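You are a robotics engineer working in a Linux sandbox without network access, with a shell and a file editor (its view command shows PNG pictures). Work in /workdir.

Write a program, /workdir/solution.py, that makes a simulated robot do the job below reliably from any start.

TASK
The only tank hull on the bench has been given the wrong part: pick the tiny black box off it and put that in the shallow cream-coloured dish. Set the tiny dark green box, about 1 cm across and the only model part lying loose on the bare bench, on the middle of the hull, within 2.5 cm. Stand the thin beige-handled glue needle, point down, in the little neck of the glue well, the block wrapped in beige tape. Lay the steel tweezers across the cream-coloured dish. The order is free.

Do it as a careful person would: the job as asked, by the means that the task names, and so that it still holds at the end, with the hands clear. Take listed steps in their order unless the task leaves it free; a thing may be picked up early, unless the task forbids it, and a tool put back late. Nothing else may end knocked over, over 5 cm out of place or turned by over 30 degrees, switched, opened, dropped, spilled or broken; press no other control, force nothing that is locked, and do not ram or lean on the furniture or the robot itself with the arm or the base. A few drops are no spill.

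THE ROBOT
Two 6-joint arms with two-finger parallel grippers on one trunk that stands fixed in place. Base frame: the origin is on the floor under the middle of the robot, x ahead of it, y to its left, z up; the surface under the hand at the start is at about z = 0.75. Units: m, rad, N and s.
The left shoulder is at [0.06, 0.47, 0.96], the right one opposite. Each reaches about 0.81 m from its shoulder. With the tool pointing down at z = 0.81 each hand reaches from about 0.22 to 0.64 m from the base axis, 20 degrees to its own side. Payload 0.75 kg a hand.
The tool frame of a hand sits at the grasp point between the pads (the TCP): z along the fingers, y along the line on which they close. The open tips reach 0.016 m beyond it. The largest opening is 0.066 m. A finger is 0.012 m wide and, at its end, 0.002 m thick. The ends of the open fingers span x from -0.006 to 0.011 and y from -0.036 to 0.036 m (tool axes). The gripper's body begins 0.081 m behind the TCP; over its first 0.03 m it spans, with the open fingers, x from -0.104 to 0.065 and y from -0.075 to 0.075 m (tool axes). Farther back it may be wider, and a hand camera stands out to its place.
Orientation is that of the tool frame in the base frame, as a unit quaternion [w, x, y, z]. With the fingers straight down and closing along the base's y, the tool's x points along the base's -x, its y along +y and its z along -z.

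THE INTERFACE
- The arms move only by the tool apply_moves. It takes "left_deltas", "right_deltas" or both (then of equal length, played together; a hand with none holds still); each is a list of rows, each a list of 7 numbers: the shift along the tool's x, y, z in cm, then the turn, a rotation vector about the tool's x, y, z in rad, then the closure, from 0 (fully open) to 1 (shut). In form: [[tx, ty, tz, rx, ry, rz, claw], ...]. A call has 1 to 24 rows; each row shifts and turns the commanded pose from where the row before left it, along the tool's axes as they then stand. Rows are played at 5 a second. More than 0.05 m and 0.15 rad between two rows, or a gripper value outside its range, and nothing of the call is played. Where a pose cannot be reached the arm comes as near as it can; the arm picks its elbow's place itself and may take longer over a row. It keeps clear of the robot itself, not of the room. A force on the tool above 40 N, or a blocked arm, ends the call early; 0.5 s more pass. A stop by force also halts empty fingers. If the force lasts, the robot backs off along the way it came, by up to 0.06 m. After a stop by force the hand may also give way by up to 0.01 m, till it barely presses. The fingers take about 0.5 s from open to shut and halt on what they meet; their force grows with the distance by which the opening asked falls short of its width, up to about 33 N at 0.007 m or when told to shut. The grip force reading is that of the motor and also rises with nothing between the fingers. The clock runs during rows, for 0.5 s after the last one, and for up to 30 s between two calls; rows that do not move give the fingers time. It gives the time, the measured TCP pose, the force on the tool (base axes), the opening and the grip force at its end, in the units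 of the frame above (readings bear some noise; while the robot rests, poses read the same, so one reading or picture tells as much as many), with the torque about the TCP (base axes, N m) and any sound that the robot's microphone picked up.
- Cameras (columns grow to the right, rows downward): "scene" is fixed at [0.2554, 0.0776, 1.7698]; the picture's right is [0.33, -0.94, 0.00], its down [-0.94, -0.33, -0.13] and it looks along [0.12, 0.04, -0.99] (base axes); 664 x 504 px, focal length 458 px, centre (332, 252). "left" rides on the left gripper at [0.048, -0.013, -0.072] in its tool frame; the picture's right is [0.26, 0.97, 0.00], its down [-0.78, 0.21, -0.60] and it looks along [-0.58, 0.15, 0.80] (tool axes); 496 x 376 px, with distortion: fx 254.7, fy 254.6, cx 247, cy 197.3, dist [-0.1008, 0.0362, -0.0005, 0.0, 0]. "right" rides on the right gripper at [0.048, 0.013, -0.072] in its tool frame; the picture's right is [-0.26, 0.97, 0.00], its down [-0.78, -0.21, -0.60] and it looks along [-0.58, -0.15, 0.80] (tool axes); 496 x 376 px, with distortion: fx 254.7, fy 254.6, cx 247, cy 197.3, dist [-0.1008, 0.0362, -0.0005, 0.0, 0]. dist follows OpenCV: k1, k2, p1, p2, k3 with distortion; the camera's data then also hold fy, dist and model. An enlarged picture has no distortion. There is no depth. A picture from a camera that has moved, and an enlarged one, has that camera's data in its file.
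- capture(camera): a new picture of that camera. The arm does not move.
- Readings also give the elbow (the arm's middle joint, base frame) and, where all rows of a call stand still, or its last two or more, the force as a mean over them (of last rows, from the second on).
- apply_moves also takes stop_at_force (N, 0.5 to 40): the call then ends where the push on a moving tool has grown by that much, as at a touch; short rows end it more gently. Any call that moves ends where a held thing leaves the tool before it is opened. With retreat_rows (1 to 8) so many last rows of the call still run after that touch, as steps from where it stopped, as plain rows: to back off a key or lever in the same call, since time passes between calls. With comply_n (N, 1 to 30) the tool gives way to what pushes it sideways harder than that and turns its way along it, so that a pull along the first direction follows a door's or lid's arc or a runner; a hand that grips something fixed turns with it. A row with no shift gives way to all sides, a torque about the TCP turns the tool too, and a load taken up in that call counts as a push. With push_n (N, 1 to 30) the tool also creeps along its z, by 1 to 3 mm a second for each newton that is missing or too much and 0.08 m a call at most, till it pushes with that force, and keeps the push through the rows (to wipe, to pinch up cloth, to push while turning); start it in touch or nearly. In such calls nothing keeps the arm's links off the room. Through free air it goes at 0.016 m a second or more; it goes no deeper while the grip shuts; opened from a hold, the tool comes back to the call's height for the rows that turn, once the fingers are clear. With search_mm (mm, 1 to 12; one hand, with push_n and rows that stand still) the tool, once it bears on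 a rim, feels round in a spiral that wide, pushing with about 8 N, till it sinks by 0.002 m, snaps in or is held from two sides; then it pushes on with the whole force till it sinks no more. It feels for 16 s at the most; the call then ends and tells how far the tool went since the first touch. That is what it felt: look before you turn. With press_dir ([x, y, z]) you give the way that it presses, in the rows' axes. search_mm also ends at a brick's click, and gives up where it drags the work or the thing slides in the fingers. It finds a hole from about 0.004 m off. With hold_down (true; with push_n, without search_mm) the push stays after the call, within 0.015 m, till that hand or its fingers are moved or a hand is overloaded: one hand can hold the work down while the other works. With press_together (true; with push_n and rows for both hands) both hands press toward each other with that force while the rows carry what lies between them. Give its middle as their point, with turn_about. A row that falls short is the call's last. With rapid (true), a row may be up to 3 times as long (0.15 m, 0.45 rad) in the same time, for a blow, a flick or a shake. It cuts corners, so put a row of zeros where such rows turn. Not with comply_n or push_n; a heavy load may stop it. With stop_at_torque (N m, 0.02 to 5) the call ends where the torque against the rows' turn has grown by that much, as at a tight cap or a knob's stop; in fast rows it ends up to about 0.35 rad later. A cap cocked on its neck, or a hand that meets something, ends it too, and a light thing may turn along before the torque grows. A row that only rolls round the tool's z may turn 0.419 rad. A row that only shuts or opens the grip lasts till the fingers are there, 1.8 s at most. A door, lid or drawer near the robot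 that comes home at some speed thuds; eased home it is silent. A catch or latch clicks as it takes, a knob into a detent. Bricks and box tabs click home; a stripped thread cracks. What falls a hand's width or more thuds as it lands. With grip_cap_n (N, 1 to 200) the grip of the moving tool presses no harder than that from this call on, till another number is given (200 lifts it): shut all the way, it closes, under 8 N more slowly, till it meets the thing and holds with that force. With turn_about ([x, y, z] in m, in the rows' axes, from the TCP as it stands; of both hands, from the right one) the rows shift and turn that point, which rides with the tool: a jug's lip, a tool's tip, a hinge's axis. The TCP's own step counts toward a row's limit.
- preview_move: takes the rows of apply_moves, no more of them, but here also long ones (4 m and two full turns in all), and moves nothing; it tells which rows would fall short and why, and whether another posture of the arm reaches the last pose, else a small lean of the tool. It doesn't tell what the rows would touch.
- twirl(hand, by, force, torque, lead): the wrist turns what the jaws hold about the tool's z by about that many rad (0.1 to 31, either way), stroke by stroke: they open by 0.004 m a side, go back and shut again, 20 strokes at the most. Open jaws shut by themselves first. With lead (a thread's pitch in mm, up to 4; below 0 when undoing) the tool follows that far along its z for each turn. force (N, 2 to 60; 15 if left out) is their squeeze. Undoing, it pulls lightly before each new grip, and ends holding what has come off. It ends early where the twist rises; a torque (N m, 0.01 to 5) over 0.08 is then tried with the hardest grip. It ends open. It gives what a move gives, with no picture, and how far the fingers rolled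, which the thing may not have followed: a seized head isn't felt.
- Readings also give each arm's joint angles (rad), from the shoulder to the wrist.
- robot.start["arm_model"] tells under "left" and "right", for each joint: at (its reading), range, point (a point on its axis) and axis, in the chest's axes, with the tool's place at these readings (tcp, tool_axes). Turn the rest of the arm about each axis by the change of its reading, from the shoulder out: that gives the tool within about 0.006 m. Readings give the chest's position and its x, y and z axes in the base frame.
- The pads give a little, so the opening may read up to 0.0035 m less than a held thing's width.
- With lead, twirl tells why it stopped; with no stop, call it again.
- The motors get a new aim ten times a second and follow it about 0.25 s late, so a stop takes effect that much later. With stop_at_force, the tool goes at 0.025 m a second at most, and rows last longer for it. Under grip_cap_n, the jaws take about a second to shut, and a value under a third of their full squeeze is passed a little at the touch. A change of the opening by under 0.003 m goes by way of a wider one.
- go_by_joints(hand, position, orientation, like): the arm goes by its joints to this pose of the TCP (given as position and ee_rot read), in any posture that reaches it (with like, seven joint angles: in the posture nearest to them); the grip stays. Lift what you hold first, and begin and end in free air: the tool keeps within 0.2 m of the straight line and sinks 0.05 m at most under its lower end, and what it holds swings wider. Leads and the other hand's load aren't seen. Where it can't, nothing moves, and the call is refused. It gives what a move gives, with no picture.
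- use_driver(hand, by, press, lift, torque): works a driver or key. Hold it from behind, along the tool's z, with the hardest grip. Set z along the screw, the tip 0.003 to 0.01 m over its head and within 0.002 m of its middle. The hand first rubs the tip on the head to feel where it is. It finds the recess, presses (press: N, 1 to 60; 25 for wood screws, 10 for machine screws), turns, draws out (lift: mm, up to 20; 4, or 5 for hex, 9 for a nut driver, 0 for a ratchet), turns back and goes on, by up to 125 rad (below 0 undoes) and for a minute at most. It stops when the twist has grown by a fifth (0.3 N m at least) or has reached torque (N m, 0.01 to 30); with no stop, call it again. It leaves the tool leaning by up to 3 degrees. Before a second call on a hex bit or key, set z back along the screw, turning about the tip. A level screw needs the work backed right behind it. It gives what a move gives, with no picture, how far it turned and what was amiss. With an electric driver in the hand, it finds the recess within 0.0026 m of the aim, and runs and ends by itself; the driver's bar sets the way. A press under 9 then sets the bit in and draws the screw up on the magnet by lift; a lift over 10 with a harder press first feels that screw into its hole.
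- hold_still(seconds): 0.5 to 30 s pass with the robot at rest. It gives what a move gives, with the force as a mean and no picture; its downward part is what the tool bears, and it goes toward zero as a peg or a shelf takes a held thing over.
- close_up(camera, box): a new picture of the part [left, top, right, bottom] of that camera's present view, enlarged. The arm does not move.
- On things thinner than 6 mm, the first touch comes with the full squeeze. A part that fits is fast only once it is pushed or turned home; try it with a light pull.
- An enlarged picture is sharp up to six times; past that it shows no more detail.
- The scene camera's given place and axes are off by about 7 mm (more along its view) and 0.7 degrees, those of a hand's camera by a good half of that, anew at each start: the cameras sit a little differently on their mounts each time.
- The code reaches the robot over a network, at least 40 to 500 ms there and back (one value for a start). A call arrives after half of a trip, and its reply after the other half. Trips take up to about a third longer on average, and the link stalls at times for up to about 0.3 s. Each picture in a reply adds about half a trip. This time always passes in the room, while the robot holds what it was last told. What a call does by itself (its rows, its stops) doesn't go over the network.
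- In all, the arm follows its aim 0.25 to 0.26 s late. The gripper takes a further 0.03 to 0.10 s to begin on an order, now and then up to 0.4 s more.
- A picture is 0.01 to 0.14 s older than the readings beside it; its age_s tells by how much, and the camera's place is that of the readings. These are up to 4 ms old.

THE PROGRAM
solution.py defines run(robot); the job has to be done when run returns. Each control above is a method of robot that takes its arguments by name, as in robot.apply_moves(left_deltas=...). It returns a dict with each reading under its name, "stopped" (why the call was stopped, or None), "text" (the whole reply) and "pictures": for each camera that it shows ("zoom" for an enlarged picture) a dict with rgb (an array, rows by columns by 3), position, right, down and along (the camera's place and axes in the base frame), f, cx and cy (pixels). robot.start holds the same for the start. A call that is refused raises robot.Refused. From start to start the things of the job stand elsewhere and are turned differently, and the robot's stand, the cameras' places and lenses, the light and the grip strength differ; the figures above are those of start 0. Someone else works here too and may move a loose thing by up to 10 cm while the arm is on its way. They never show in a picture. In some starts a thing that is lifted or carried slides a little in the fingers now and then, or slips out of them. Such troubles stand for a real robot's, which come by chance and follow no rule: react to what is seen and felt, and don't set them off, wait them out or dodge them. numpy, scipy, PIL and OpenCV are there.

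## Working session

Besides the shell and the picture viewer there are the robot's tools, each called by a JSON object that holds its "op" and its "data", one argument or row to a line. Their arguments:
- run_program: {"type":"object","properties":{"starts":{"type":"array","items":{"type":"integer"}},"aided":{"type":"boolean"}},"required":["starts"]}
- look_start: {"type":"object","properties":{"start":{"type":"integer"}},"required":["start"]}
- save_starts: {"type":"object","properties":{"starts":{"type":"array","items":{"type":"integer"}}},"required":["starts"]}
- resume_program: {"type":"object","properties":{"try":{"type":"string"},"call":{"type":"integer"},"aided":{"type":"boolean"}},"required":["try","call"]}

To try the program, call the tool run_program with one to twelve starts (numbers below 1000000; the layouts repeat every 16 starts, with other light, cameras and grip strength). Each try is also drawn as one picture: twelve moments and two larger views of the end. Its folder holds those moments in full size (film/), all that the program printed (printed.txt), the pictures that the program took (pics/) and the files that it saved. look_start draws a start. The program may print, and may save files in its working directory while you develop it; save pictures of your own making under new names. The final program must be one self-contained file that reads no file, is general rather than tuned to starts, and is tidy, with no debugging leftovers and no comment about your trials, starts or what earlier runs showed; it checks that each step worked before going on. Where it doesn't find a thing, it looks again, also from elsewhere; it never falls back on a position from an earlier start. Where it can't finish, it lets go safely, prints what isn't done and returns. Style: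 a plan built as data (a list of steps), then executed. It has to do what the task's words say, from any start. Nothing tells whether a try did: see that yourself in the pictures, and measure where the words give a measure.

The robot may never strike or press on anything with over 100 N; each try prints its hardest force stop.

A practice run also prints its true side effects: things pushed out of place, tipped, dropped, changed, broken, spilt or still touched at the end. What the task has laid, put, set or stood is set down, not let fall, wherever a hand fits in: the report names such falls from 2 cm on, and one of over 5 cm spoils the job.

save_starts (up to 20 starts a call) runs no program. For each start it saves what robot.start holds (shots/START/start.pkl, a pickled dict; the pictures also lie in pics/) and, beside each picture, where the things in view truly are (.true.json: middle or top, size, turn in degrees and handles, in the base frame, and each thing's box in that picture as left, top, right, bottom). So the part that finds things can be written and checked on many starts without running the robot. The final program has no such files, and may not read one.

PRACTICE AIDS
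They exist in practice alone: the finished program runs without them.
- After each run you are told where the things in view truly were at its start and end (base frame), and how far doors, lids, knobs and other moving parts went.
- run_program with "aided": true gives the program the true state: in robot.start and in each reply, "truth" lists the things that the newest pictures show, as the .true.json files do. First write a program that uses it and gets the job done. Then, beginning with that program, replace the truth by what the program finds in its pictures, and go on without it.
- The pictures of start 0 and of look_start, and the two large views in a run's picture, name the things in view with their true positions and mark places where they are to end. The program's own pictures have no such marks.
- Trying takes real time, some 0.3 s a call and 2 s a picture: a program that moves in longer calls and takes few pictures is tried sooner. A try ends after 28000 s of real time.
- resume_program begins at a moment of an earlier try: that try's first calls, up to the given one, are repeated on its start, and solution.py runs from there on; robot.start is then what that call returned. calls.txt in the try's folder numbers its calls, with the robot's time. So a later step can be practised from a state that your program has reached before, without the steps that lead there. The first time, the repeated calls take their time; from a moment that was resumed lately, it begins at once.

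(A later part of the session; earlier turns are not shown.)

View /workdir/v/scene0.png

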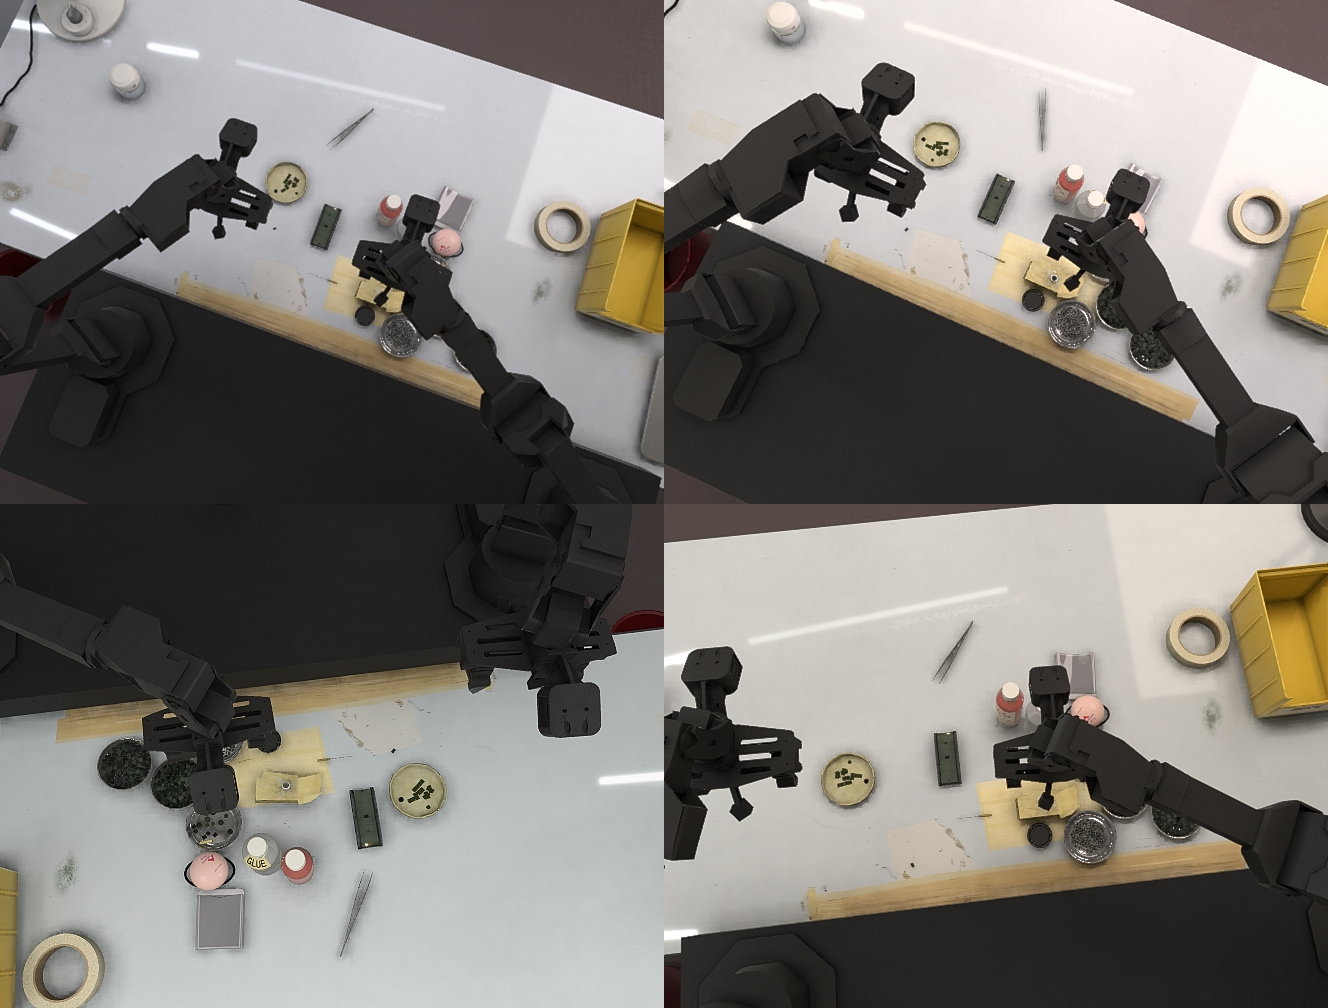

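View /workdir/v/scene1.png

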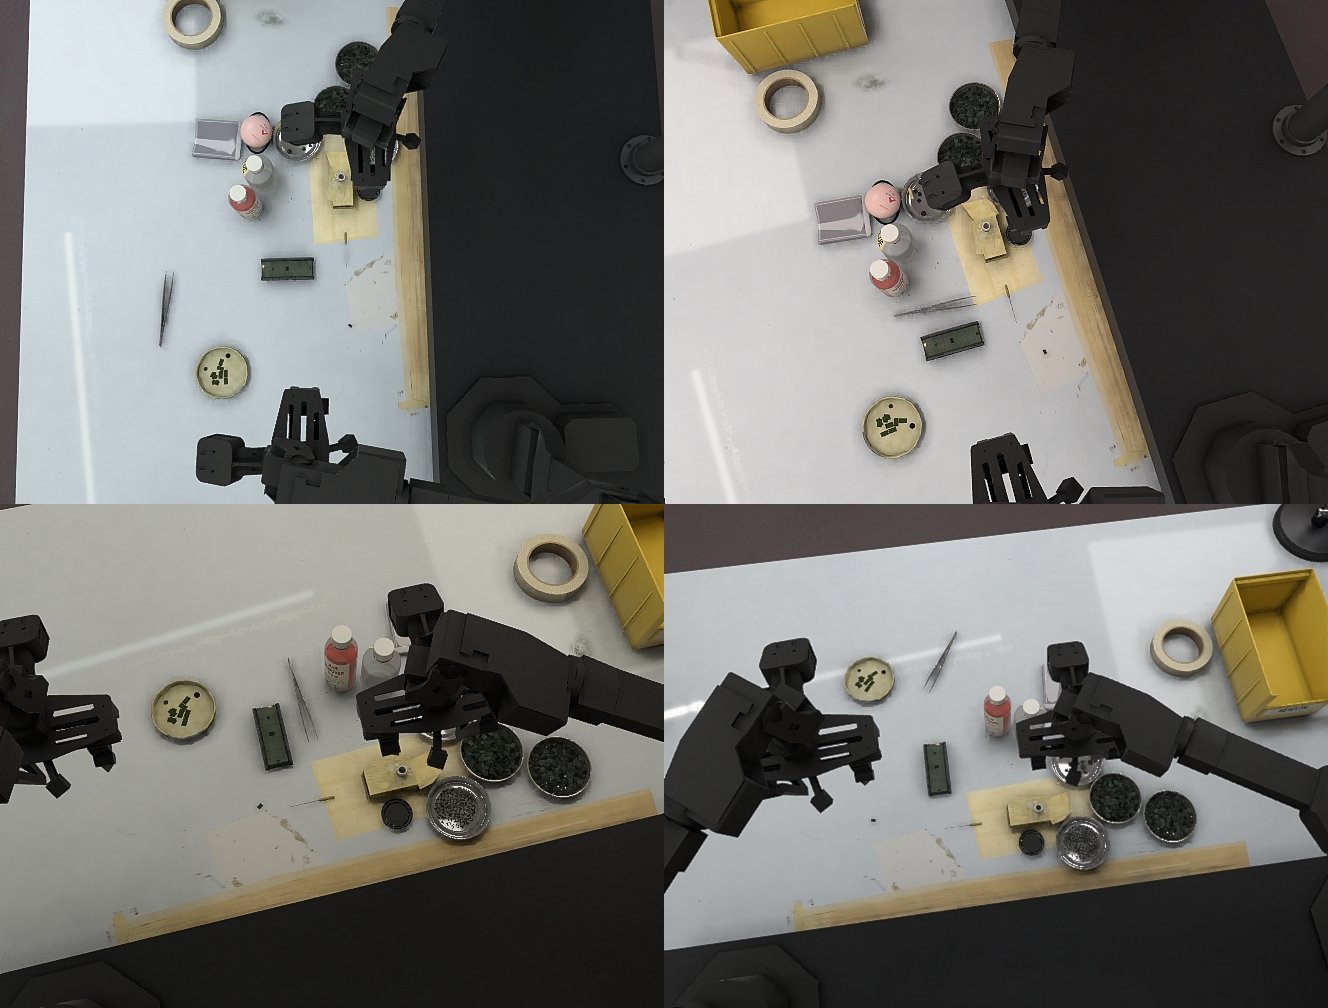

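View /workdir/v/scene2.png

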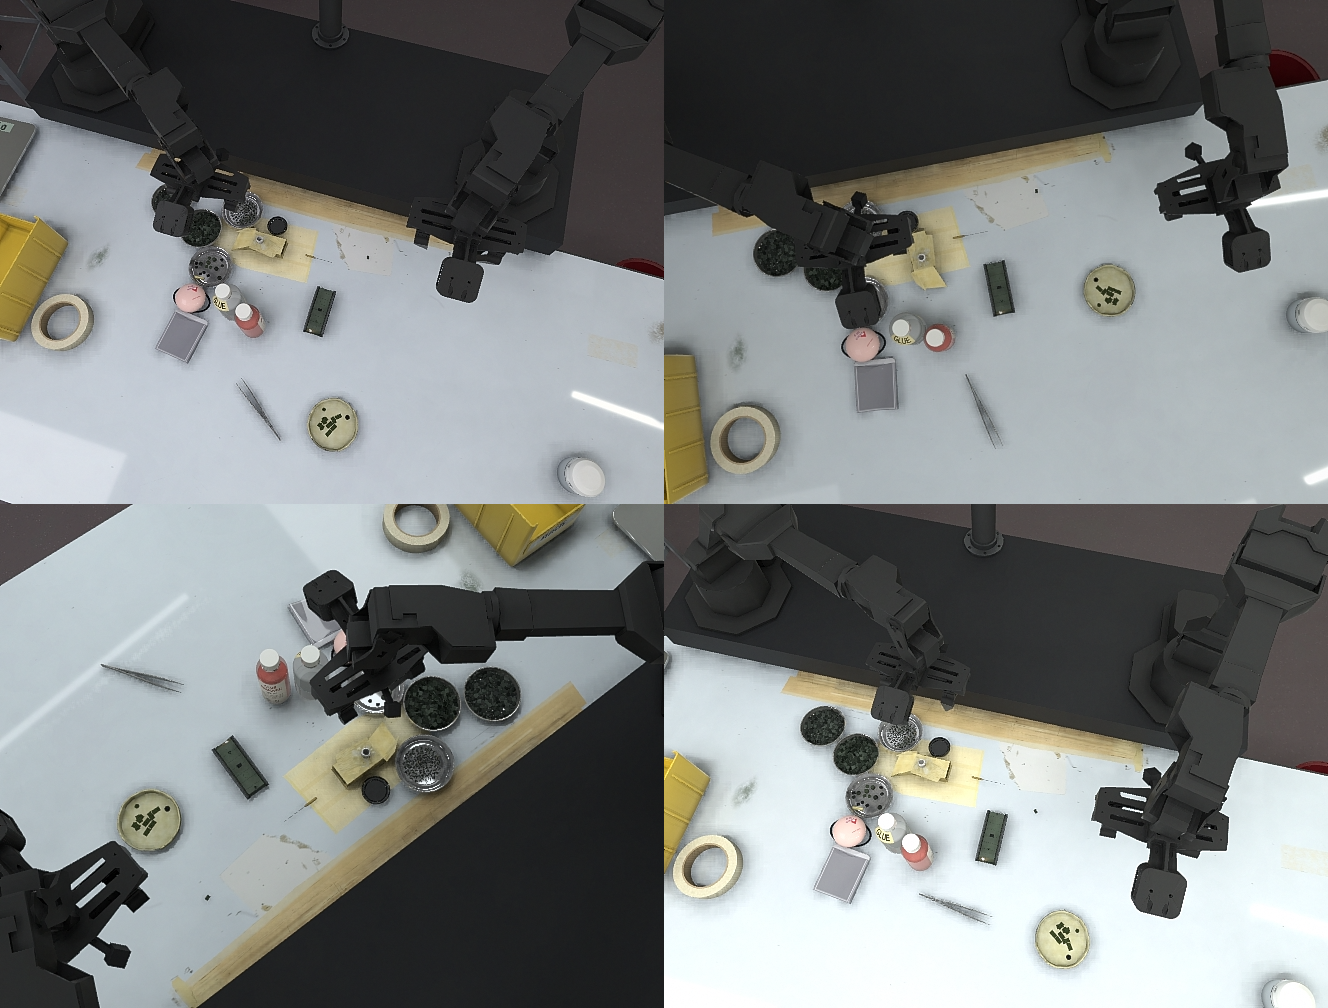

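View /workdir/v/scene3.png

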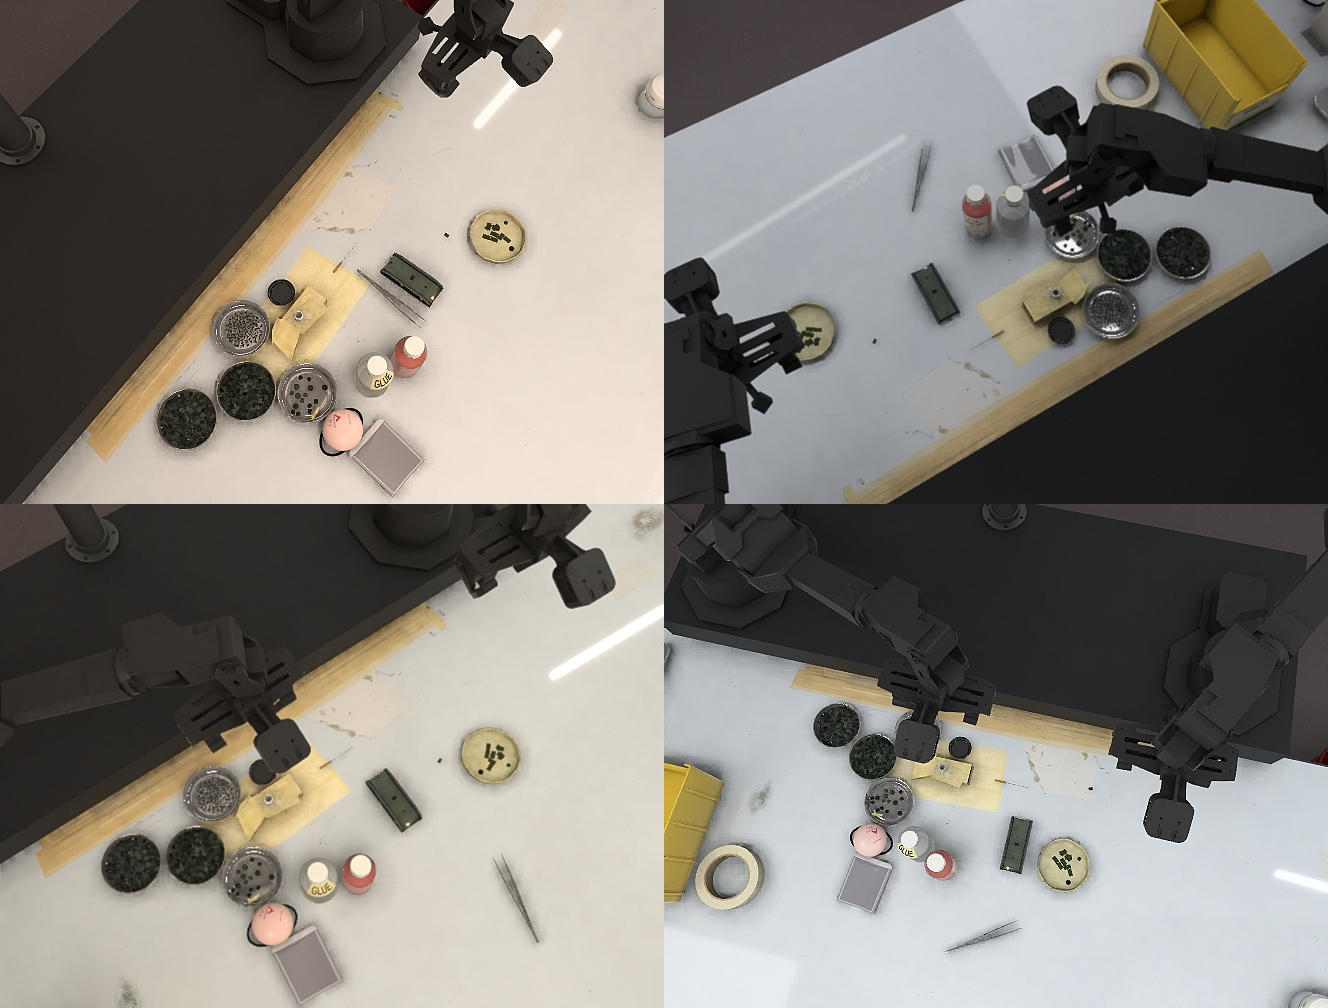

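```bash
cd /workdir; cat > solution.py <<'E'
import numpy as np, time, pickle
from scipy.spatial.transform import Rotation as Rot

def quat(q): return Rot.from_quat([q[1],q[2],q[3],q[0]]).as_matrix()
DOWN=np.diag([-1.,1,-1])
def proj(p,X):
    d=np.array(X)-p['position']
    return np.array([p['cx']+p['f']*(d@p['right'])/(d@p['along']),p['cy']+p['f']*(d@p['down'])/(d@p['along'])])
class Arm:
    def __init__(s,robot,side):
        s.r=robot;s.side=side;s.last=robot.start
        s.p=np.array(s.last[side+'_position']);s.R=quat(s.last[side+'_ee_rot']);s.c=0
    def go(s,p,R=None,c=None,step=0.03,**kw):
        R=s.R if R is None else R; c=s.c if c is None else c
        p=np.array(p,float)
        rv=Rot.from_matrix(s.R.T@R).as_rotvec()
        n=int(max(1,np.ceil(np.linalg.norm(p-s.p)/step),np.ceil(np.linalg.norm(rv)/0.12)))
        rows=[];Rc=s.R
        for i in range(n):
            rows.append(list(Rc.T@(p-s.p)/n*100)+list(rv/n)+[c]);Rc=Rc@Rot.from_rotvec(rv/n).as_matrix()
        t=time.time()
        s.last=s.r.apply_moves(**{s.side+'_deltas':[[float(v) for v in r] for r in rows]},**kw)
        s.p,s.R,s.c=p,R,c
        m=np.array(s.last[s.side+'_position'])
        print('go',s.side,p.round(4),'err',((m-p)*1000).round(1),np.degrees(Rot.from_matrix(quat(s.last[s.side+'_ee_rot'])@R.T).as_rotvec()).round(2),'F',s.last[s.side+'_force'],list(s.last['pictures']),round(time.time()-t,1),s.last['t'],s.last['stopped'])
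        return s.last
def run(robot):
    print([a for a in dir(robot) if not a.startswith('_')])
    L=Arm(robot,'left');R=Arm(robot,'right')
    r=R.go([0.33,-0.35,1.0],DOWN)
    print(r['text'])
    sc=r['pictures'].get('scene') or robot.capture(camera='scene')['pictures']['scene']
    r=L.go([0.25,0.55,1.0],DOWN)
    for X in ([0.32,0.136,.75],[0.327,0,.77],[0.43,0.17,.76],[0.388,0.277,.75],[0.668,.197,.75],[0.495,.288,.75]):
        u=proj(sc,X); t=time.time()
        z=robot.close_up(camera='scene',box=[int(u[0]-55),int(u[1]-42),int(u[0]+55),int(u[1]+42)])
        print(time.time()-t,z['t'],{k:(v if k!='rgb' else v.shape) for k,v in z['pictures']['zoom'].items()})
    print(z['text'])
    L.go([0.42,0.17,0.95],DOWN)
    L.go([0.42,0.17,0.85],DOWN)
    L.go([0.43,0.17,0.81],DOWN,0.8)
    z=robot.close_up(camera='left',box=[190,100,355,225])
    print(z['t'],{k:(v if k!='rgb' else v.shape) for k,v in z['pictures']['zoom'].items()})
    L.go([0.43,0.17,0.81],DOWN,1)
    z=robot.close_up(camera='left',box=[190,100,355,225])
    L.go([0.388,0.277,0.81],DOWN,0.5)
    z=robot.close_up(camera='left',box=[190,100,355,225])
    L.go([0.32,0.136,0.81],DOWN,0)
    L.go([0.32,0.136,0.87],DOWN,0)
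    L.go([0.31,0.0,0.87],DOWN,0)
    z=robot.close_up(camera='left',box=[150,30,390,210])
    L.go([0.31,0.2,0.92],DOWN,0)
    L.go([0.64,0.2,0.92],DOWN,0)
    r=L.go([0.66,0.2,0.82],DOWN,0)
    print(r['text'])
    for i in range(3): L.go(L.p)
    for i in range(6): L.go(L.p+[0,0.001,0])
    r=robot.hold_still(seconds=0.5);print(r['text'])
E
```

```text
(no output)
```

{"op": "run_program", "data": {
  "starts": [0],
  "aided": true
}}

```text
start 0: the program crashed; ended at 6 s after 4 calls; force stops 0; side effects: none; picture: runs/002_start0/film.png
truly, at the start (base frame, m): glue needle middle [0.32, 0.136, 0.752], turned 0.0 degrees; taped glue well middle [0.327, 0.0, 0.769], turned -90.0 degrees; stowage box middle [0.43, 0.17, 0.765], turned -90.0 degrees; dish flaps top [0.495, 0.288, 0.751], turned 132.0 degrees; stowage box middle [0.388, 0.277, 0.751], turned -45.0 degrees; glue-stained reject hull middle [0.43, 0.17, 0.759], turned 0.0 degrees; steel tweezers middle [0.668, 0.197, 0.754], turned 152.0 degrees; taped flap dish middle [0.495, 0.288, 0.756], turned 132.0 degrees; lid middle [0.474, -0.002, 0.868], turned 70.0 degrees; lid middle [0.5, 0.05, 0.878], turned -134.0 degrees; glue bottle middle [0.474, -0.002, 0.811], turned 70.0 degrees; glue remover bottle middle [0.5, 0.05, 0.816], turned -134.0 degrees; hatch cover middle [0.383, -0.066, 0.752], turned -90.0 degrees; hatch cover middle [0.395, -0.06, 0.752], turned -50.0 degrees; black dipping cap middle [0.274, 0.023, 0.754], turned -90.0 degrees; hatch cover middle [0.404, -0.069, 0.755], turned -20.0 degrees
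truly, at the end (base frame, m): glue needle middle [0.32, 0.136, 0.752], turned 0.0 degrees; taped glue well middle [0.327, 0.0, 0.769], turned -90.0 degrees; stowage box middle [0.43, 0.17, 0.765], turned -90.0 degrees; dish flaps top [0.495, 0.288, 0.751], turned 132.0 degrees; stowage box middle [0.388, 0.277, 0.751], turned -45.0 degrees; glue-stained reject hull middle [0.43, 0.17, 0.759], turned 0.0 degrees; steel tweezers middle [0.668, 0.197, 0.754], turned 152.0 degrees; taped flap dish middle [0.495, 0.288, 0.756], turned 132.0 degrees; hatch dish middle [0.286, -0.221, 0.757], turned -90.0 degrees; plate dish middle [0.33, -0.134, 0.757], turned -90.0 degrees; reject bin middle [0.555, -0.47, 0.813], turned -90.0 degrees; armour plate middle [0.406, -0.114, 0.752], turned -60.0 degrees; hatch cover middle [0.414, -0.112, 0.752], turned -90.0 degrees; hatch cover middle [0.405, -0.105, 0.755], turned -90.0 degrees; spare wheel middle [0.404, -0.105, 0.753], turned -90.0 degrees; hatch cover middle [0.387, -0.093, 0.752], turned 30.0 degrees
['Refused', 'start']
go right [ 0.33 -0.35  1.  ] err [ 0.7  1.6 -1.1] [ 0.46  0.57 -0.23] F [12.9, 5.6, 4.6] [] 2.5 3.3 None
t: 3.3
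left_position: [0.3639, 0.3092, 0.9965]
left_ee_rot: [-0.004, 0.001, 1.0, 0.004]
left_force: [-2.0, 2.0, -0.7]
left_wrist_torque: [-0.07, -0.08, 0.04]
left_finger_gap: 0.0659
left_grasp_force: 0.2
left_joint angles: [0.487, -0.021, 0.0, 1.81, -0.002, 1.365, 0.485]
left_elbow: [0.1074, 0.4443, 1.2636]
right_position: [0.3307, -0.3484, 0.9989]
right_ee_rot: [-0.005, 0.002, 1.0, 0.004]
right_force: [12.9, 5.6, 4.6]
right_wrist_torque: [-0.19, 0.28, 0.0]
right_finger_gap: 0.0659
right_grasp_force: 0.1
right_joint angles: [0.414, -0.178, 0.0, 1.974, 0.012, 1.353, 0.414]
right_elbow: [0.0669, -0.4702, 1.2678]
right joints allow a turn about the tool's z of: [2.618, -3.316]
chest position: [-0.0002, 0.0, 0.96]
chest axes: [[1.0, 0.0, 0.0], [0.0, 1.0, 0.0], [0.0, 0.0, 1.0]]
go left [0.25 0.55 1.  ] err [ 2.8  0.8 -1.5] [-0.57  0.11  0.  ] F [11.5, 4.4, 1.4] [] 2.9 5.8 None
Traceback (most recent call last):
  File "solution.py", line 37, in run
    print(time.time()-t,z['t'],{k:(v if k!='rgb' else v.shape) for k,v in z['pictures']['zoom'].items()})
                        ~^^^^^
KeyError: 't'
```

```bash
cd /workdir; python3 - <<'E'
s=open('solution.py').read()
s=s.replace("z['t'],","")
s=s.replace("    L.go([0.42,0.17,0.95],DOWN)\n    L.go([0.42,0.17,0.85],DOWN)\n    L.go([0.43,0.17,0.81],DOWN,0.8)\n","    cap=lambda:robot.capture(camera='left')\n    L.go([0.42,0.17,0.95],DOWN);cap()\n    L.go([0.42,0.17,0.85],DOWN);cap()\n    L.go([0.43,0.17,0.81],DOWN,0.8);cap()\n")
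s=s.replace("L.go([0.32,0.136,0.81],DOWN,0)","L.go([0.32,0.136,0.81],DOWN,0);cap()").replace("L.go([0.31,0.0,0.87],DOWN,0)","L.go([0.31,0.0,0.87],DOWN,0);cap()").replace("r=L.go([0.66,0.2,0.82],DOWN,0)","r=L.go([0.66,0.2,0.82],DOWN,0);cap()")
open('solution.py','w').write(s)
E
```

```text
(no output)
```

{"op": "run_program", "data": {
  "starts": [0],
  "aided": true
}}

```text
start 0: the program ran to its end; ended at 36 s after 40 calls; force stops 0; side effects: none; picture: runs/003_start0/film.png
truly, at the start (base frame, m): glue needle middle [0.32, 0.136, 0.752], turned 0.0 degrees; taped glue well middle [0.327, 0.0, 0.769], turned -90.0 degrees; stowage box middle [0.43, 0.17, 0.765], turned -90.0 degrees; dish flaps top [0.495, 0.288, 0.751], turned 132.0 degrees; stowage box middle [0.388, 0.277, 0.751], turned -45.0 degrees; glue-stained reject hull middle [0.43, 0.17, 0.759], turned 0.0 degrees; steel tweezers middle [0.668, 0.197, 0.754], turned 152.0 degrees; taped flap dish middle [0.495, 0.288, 0.756], turned 132.0 degrees; lid middle [0.474, -0.002, 0.868], turned 70.0 degrees; lid middle [0.5, 0.05, 0.878], turned -134.0 degrees; glue bottle middle [0.474, -0.002, 0.811], turned 70.0 degrees; glue remover bottle middle [0.5, 0.05, 0.816], turned -134.0 degrees; hatch cover middle [0.383, -0.066, 0.752], turned -90.0 degrees; hatch cover middle [0.395, -0.06, 0.752], turned -50.0 degrees; black dipping cap middle [0.274, 0.023, 0.754], turned -90.0 degrees; hatch cover middle [0.404, -0.069, 0.755], turned -20.0 degrees
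truly, at the end (base frame, m): glue needle middle [0.32, 0.136, 0.752], turned 0.0 degrees; taped glue well middle [0.327, 0.0, 0.769], turned -90.0 degrees; dish flaps top [0.495, 0.288, 0.751], turned 132.0 degrees; glue-stained reject hull middle [0.43, 0.17, 0.759], turned 0.0 degrees; steel tweezers middle [0.668, 0.197, 0.754], turned 152.0 degrees; taped flap dish middle [0.495, 0.288, 0.756], turned 132.0 degrees; tweezer arm middle [0.664, 0.191, 0.754], turned to -0.0 degrees (shut 0.0, open 6.0); mud flap middle [0.512, 0.289, 0.752], turned 168.0 degrees; glue remover bottle middle [0.5, 0.05, 0.816], turned -134.0 degrees; lid middle [0.5, 0.05, 0.878], turned -134.0 degrees; glue bottle middle [0.474, -0.002, 0.811], turned 70.0 degrees; lid middle [0.474, -0.002, 0.868], turned 70.0 degrees; hatch dish middle [0.286, -0.221, 0.757], turned -90.0 degrees; bag of spare wheels middle [0.558, -0.082, 0.754]; spare wheel middle [0.423, -0.055, 0.753], turned -90.0 degrees; domed cream lid middle [0.484, -0.091, 0.779], turned -90.0 degrees
truly, parts that move: tweezer arm turns from 0 (shut) to 6 (open) degrees: -0 at the start, -0 to -0 on the way, -0 at the end
, 0.1997, 0.8194]
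left_ee_rot: [-0.003, -0.001, 1.0, 0.002]
left_force: [-14.9, 7.1, 2.0]
left_wrist_torque: [0.11, -0.07, 0.04]
left_finger_gap: 0.0663
left_grasp_force: 0.1
left_joint angles: [0.466, 1.227, 0.0, 0.297, 0.0, 1.625, 0.468]
left_elbow: [0.3281, 0.3323, 1.007]
right_position: [0.3291, -0.35, 0.9991]
right_ee_rot: [-0.004, 0.004, 1.0, 0.006]
right_force: [4.4, 1.8, -1.0]
right_wrist_torque: [-0.04, 0.02, -0.01]
right_finger_gap: 0.0659
right_grasp_force: 0.1
right_joint angles: [0.41, -0.187, 0.0, 1.983, 0.016, 1.349, 0.412]
right_elbow: [0.0646, -0.4693, 1.2663]
left joints allow a turn about the tool's z of: [3.491, -2.443]
chest position: [-0.0002, 0.0, 0.96]
chest axes: [[1.0, 0.0, 0.0], [0.0, 1.0, 0.0], [0.0, 0.0, 1.0]]
go left [0.66 0.2  0.82] err [-62.6  -0.5  -1.2] [0.11 0.23 0.11] F [-13.5, 5.3, 2.4] [] 0.6 27.8 None
go left [0.66 0.2  0.82] err [-62.5  -0.4  -1.2] [0.11 0.11 0.11] F [-13.7, 5.9, 2.5] [] 0.5 28.5 None
go left [0.66 0.2  0.82] err [-62.4  -0.4  -1.2] [0.11 0.11 0.11] F [-12.1, 5.3, 1.9] [] 0.7 29.3 None
go left [0.66  0.201 0.82 ] err [-65.3   1.  -13. ] [0.57 1.15 0.11] F [14.8, -8.6, -0.8] [] 0.5 30.1 None
go left [0.66  0.202 0.82 ] err [-67.2   1.9 -19.4] [0.92 1.72 0.11] F [21.3, -11.2, -4.7] [] 0.7 31.2 None
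go left [0.66  0.203 0.82 ] err [-66.8   1.4 -18.6] [0.92 1.72 0.11] F [-8.2, 3.2, -5.6] [] 0.5 32.0 None
go left [0.66  0.204 0.82 ] err [-66.8   1.5 -19.5] [0.92 1.83 0.11] F [23.3, -12.0, -3.1] [] 0.6 32.8 None
go left [0.66  0.205 0.82 ] err [-68.4   1.9 -23.6] [1.15 2.18 0.11] F [28.8, -14.7, -5.1] [] 0.5 33.6 None
go left [0.66  0.206 0.82 ] err [-68.4   2.2 -23.6] [1.15 2.18 0.11] F [30.3, -15.6, -5.4] [] 0.8 34.4 None
t: 35.5
left_position: [0.5917, 0.2083, 0.7966]
left_ee_rot: [-0.019, -0.001, 1.0, 0.01]
left_force: [29.3, -14.7, -4.6]
left_mean force: [29.33, -15.03, -5.21]
left_wrist_torque: [0.24, 0.33, -0.02]
left_finger_gap: 0.0663
left_grasp_force: 0.1
left_joint angles: [0.457, 1.208, 0.0, 0.412, 0.0, 1.566, 0.459]
left_elbow: [0.3327, 0.3391, 1.0131]
right_position: [0.3294, -0.3502, 0.9996]
right_ee_rot: [-0.004, 0.004, 1.0, 0.006]
right_force: [3.6, 2.0, -0.4]
right_mean force: [3.53, 1.95, -0.98]
right_wrist_torque: [-0.03, 0.01, -0.03]
right_finger_gap: 0.0659
right_grasp_force: 0.1
right_joint angles: [0.408, -0.188, 0.0, 1.983, 0.016, 1.349, 0.412]
right_elbow: [0.0606, -0.4692, 1.265]
chest position: [-0.0002, 0.0, 0.96]
chest axes: [[1.0, 0.0, 0.0], [0.0, 1.0, 0.0], [0.0, 0.0, 1.0]]
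```

```bash
cd /workdir; grep -E "^go|position':|^[0-9]" runs/003_start0/printed.txt | cut -c1-420; ls runs/003_start0 runs/003_start0/pics runs/003_start0/film; cat runs/003_start0/calls.txt | cut -c1-150 | head -20
cat > dev/mont.py <<'E'
import sys,cv2,numpy as np
out=sys.argv[1];cols=int(sys.argv[2]);W=int(sys.argv[3]);fs=sys.argv[4:]
ims=[]
for f in fs:
    i=cv2.imread(f);H=int(W*0.76);s=min(W/i.shape[1],H/i.shape[0])
    i=cv2.resize(i,None,fx=s,fy=s,interpolation=cv2.INTER_AREA if s<1 else cv2.INTER_CUBIC)
    c=np.zeros((H,W,3),np.uint8);c[:i.shape[0],:i.shape[1]]=i[:H,:W]
    t=f.split('/');t=(t[1]+' ' if len(t)>2 else '')+t[-1]
    cv2.putText(c,t,(3,12),0,0.4,(0,0,0),3);cv2.putText(c,t,(3,12),0,0.4,(0,255,255),1);ims.append(c)
while len(ims)%cols:ims.append(ims[0]*0)
cv2.imwrite(out,np.vstack([np.hstack(ims[i:i+cols]) for i in range(0,len(ims),cols)]))
E
```

```text
go right [ 0.33 -0.35  1.  ] err [ 0.7  1.6 -1.1] [ 0.46  0.57 -0.23] F [12.9, 5.6, 4.6] [] 2.3 3.3 None
go left [0.25 0.55 1.  ] err [ 2.8  0.8 -1.5] [-0.57  0.11  0.  ] F [11.5, 4.4, 1.4] [] 1.5 5.8 None
0.7522602081298828 {'position': array([0.2554, 0.0776, 1.7698]), 'right': array([ 0.3309, -0.9437,  0.    ]), 'down': array([-0.9356, -0.3281, -0.1303]), 'along': array([ 0.123 ,  0.0431, -0.9915]), 'f': 2749.9, 'cx': 428.0, 'cy': 114.0, 'age_s': 0.024, 'rgb': (504, 664, 3)}
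0.620685338973999 {'position': array([0.2554, 0.0776, 1.7698]), 'right': array([ 0.3309, -0.9437,  0.    ]), 'down': array([-0.9356, -0.3281, -0.1303]), 'along': array([ 0.123 ,  0.0431, -0.9915]), 'f': 2749.9, 'cx': 68.0, 'cy': 12.0, 'age_s': 0.03, 'rgb': (504, 664, 3)}
0.4900963306427002 {'position': array([0.2554, 0.0776, 1.7698]), 'right': array([ 0.3309, -0.9437,  0.    ]), 'down': array([-0.9356, -0.3281, -0.1303]), 'along': array([ 0.123 ,  0.0431, -0.9915]), 'f': 2749.9, 'cx': 416.0, 'cy': 420.0, 'age_s': 0.026, 'rgb': (504, 664, 3)}
0.4592154026031494 {'position': array([0.2554, 0.0776, 1.7698]), 'right': array([ 0.3309, -0.9437,  0.    ]), 'down': array([-0.9356, -0.3281, -0.1303]), 'along': array([ 0.123 ,  0.0431, -0.9915]), 'f': 2749.9, 'cx': 716.0, 'cy': 408.0, 'age_s': 0.023, 'rgb': (504, 664, 3)}
0.47391319274902344 {'position': array([0.2554, 0.0776, 1.7698]), 'right': array([ 0.3309, -0.9437,  0.    ]), 'down': array([-0.9356, -0.3281, -0.1303]), 'along': array([ 0.123 ,  0.0431, -0.9915]), 'f': 2749.9, 'cx': 272.0, 'cy': 1008.0, 'age_s': 0.019, 'rgb': (504, 664, 3)}
0.4982032775878906 {'position': array([0.2554, 0.0776, 1.7698]), 'right': array([ 0.3309, -0.9437,  0.    ]), 'down': array([-0.9356, -0.3281, -0.1303]), 'along': array([ 0.123 ,  0.0431, -0.9915]), 'f': 2749.9, 'cx': 650.0, 'cy': 672.0, 'age_s': 0.025, 'rgb': (504, 664, 3)}
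6.00 times; it has an f, cx and cy of its own
go left [0.42 0.17 0.95] err [-1.8  4.   2.6] [ 0.11 -0.11  0.23] F [-13.6, 11.1, -3.6] [] 2.2 10.0 None
go left [0.42 0.17 0.85] err [0.7 0.8 6.4] [-0.11 -0.34  0.23] F [2.2, -1.8, 5.2] [] 1.0 11.5 None
go left [0.43 0.17 0.81] err [-2.   2.1  2.2] [0.46 0.34 0.11] F [-13.1, 9.5, 3.6] [] 1.0 13.1 None
{'position': array([0.3805, 0.1582, 0.8839]), 'right': array([-0.2581,  0.9661,  0.0086]), 'down': array([0.7781, 0.2026, 0.5946]), 'along': array([ 0.5727,  0.1602, -0.804 ]), 'f': 743.4, 'cx': 170.2, 'cy': 292.6, 'age_s': 0.024, 'rgb': (375, 496, 3)}
go left [0.43 0.17 0.81] err [0.2 0.5 2. ] [ 0.   -0.34  0.11] F [-6.2, 4.6, 1.6] [] 0.7 14.4 None
go left [0.388 0.277 0.81 ] err [-0.6 -0.8 -7.8] [0.8  1.03 0.23] F [12.5, -7.6, -7.3] [] 1.0 15.9 None
go left [0.32  0.136 0.81 ] err [2.  3.8 1.8] [ 0.   -0.46  0.11] F [-8.8, 11.3, 1.4] [] 1.2 17.8 None
go left [0.32  0.136 0.87 ] err [ -2.1   5.  -13.9] [1.72 0.92 0.11] F [-0.1, 1.7, -8.9] [] 0.7 18.9 None
go left [0.31 0.   0.87] err [2.  3.8 0.3] [ 0.23 -0.34  0.11] F [-8.9, 18.3, -1.3] [] 1.1 20.5 None
go left [0.31 0.2  0.92] err [ 0.8  1.6 -9.3] [1.15 0.57 0.11] F [9.8, -12.5, -0.5] [] 1.4 22.8 None
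go left [0.64 0.2  0.92] err [-62.4   0.    1.3] [ 0.   -0.11  0.23] F [-9.1, 5.0, 0.5] [] 2.0 25.4 None
go left [0.66 0.2  0.82] err [-63.1  -0.3  -0.6] [0.23 0.34 0.11] F [-14.9, 7.1, 2.0] [] 1.0 26.8 None
go left [0.66 0.2  0.82] err [-62.6  -0.5  -1.2] [0.11 0.23 0.11] F [-13.5, 5.3, 2.4] [] 0.6 27.8 None
go left [0.66 0.2  0.82] err [-62.5  -0.4  -1.2] [0.11 0.11 0.11] F [-13.7, 5.9, 2.5] [] 0.5 28.5 None
go left [0.66 0.2  0.82] err [-62.4  -0.4  -1.2] [0.11 0.11 0.11] F [-12.1, 5.3, 1.9] [] 0.7 29.3 None
go left [0.66  0.201 0.82 ] err [-65.3   1.  -13. ] [0.57 1.15 0.11] F [14.8, -8.6, -0.8] [] 0.5 30.1 None
go left [0.66  0.202 0.82 ] err [-67.2   1.9 -19.4] [0.92 1.72 0.11] F [21.3, -11.2, -4.7] [] 0.7 31.2 None
go left [0.66  0.203 0.82 ] err [-66.8   1.4 -18.6] [0.92 1.72 0.11] F [-8.2, 3.2, -5.6] [] 0.5 32.0 None
go left [0.66  0.204 0.82 ] err [-66.8   1.5 -19.5] [0.92 1.83 0.11] F [23.3, -12.0, -3.1] [] 0.6 32.8 None
go left [0.66  0.205 0.82 ] err [-68.4   1.9 -23.6] [1.15 2.18 0.11] F [28.8, -14.7, -5.1] [] 0.5 33.6 None
go left [0.66  0.206 0.82 ] err [-68.4   2.2 -23.6] [1.15 2.18 0.11] F [30.3, -15.6, -5.4] [] 0.8 34.4 None
runs/003_start0:
calls.txt
film
film.png
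pics
printed.txt
solution.py

runs/003_start0/film:
00_0s.png
01_3s.png
02_3s.png
03_10s.png
04_16s.png
05_16s.png
06_23s.png
07_23s.png
08_29s.png
09_34s.png
10_34s.png
11_36s.png

runs/003_start0/pics:
000_left.json
000_left.png
000_right.json
000_right.png
000_scene.json
000_scene.png
002_scene.json
002_scene.png
004_zoom.json
004_zoom.png
005_zoom.json
005_zoom.png
006_zoom.json
006_zoom.png
007_zoom.json
007_zoom.png
008_zoom.json
008_zoom.png
009_zoom.json
009_zoom.png
012_left.json
012_left.png
014_left.json
014_left.png
016_left.json
016_left.png
017_zoom.json
017_zoom.png
019_zoom.json
019_zoom.png
022_zoom.json
022_zoom.png
024_left.json
024_left.png
027_left.json
027_left.png
028_zoom.json
028_zoom.png
033_left.json
033_left.png
1 3.3 s apply_moves
2 3.4 s capture
3 5.8 s apply_moves
4 5.9 s close_up
5 6.0 s close_up
6 6.2 s close_up
7 6.3 s close_up
8 6.4 s close_up
9 6.5 s close_up
10 10.0 s apply_moves
11 10.1 s capture
12 11.5 s apply_moves
13 11.6 s capture
14 13.1 s apply_moves
15 13.2 s capture
16 13.3 s close_up
17 14.4 s apply_moves
18 14.5 s close_up
19 15.9 s apply_moves
20 16.0 s close_up
```

View /workdir/runs/003_start0/film.png

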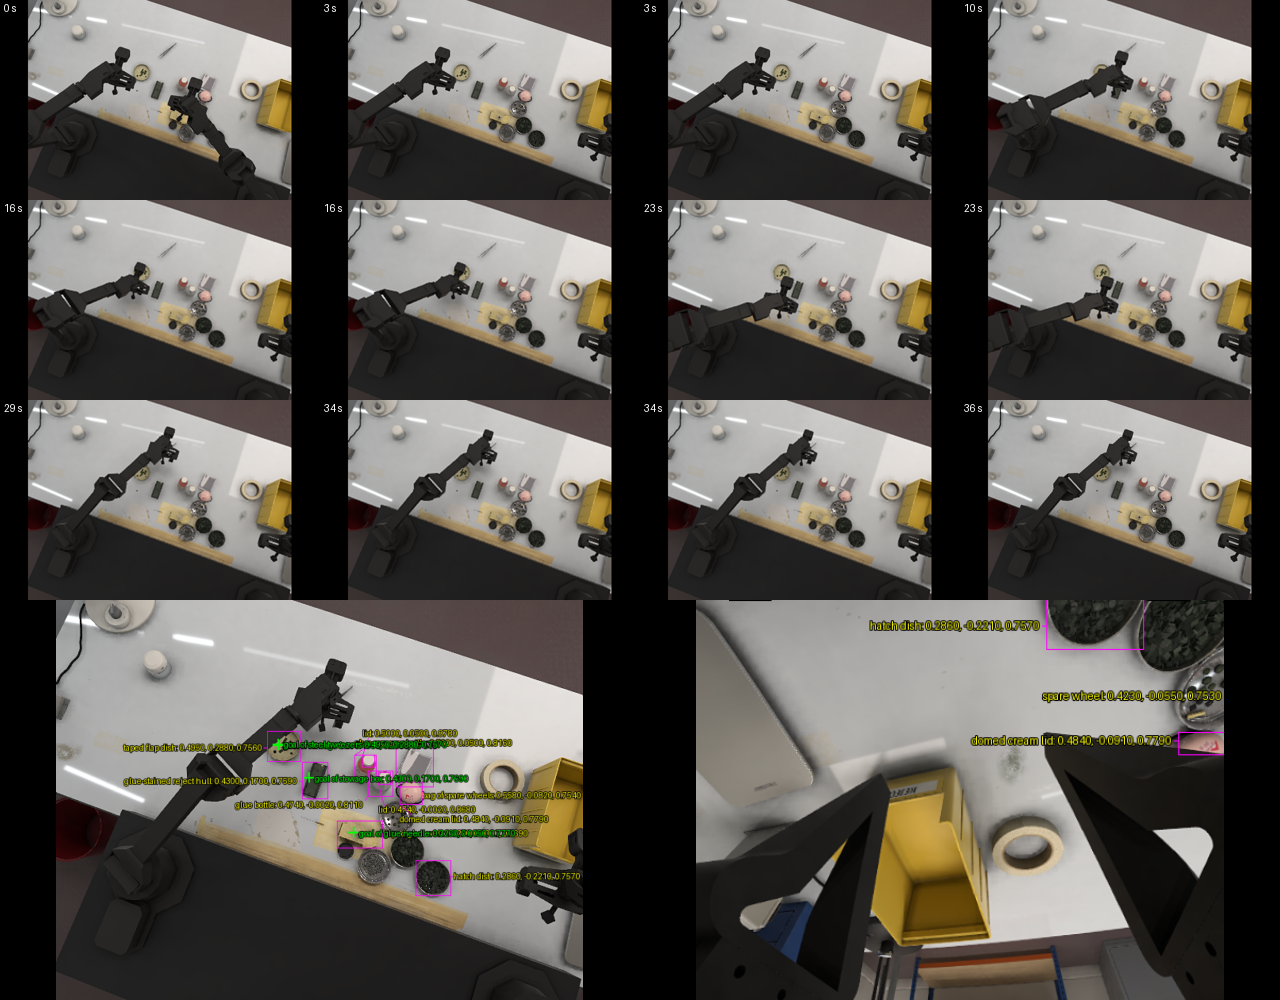

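```bash
cd /workdir; P=runs/003_start0/pics; python3 dev/mont.py v/a.png 3 560 $P/00[4-9]_zoom.png; python3 dev/mont.py v/b.png 3 496 $P/01*.png $P/02*.png $P/03*.png
```

```text
(no output)
```

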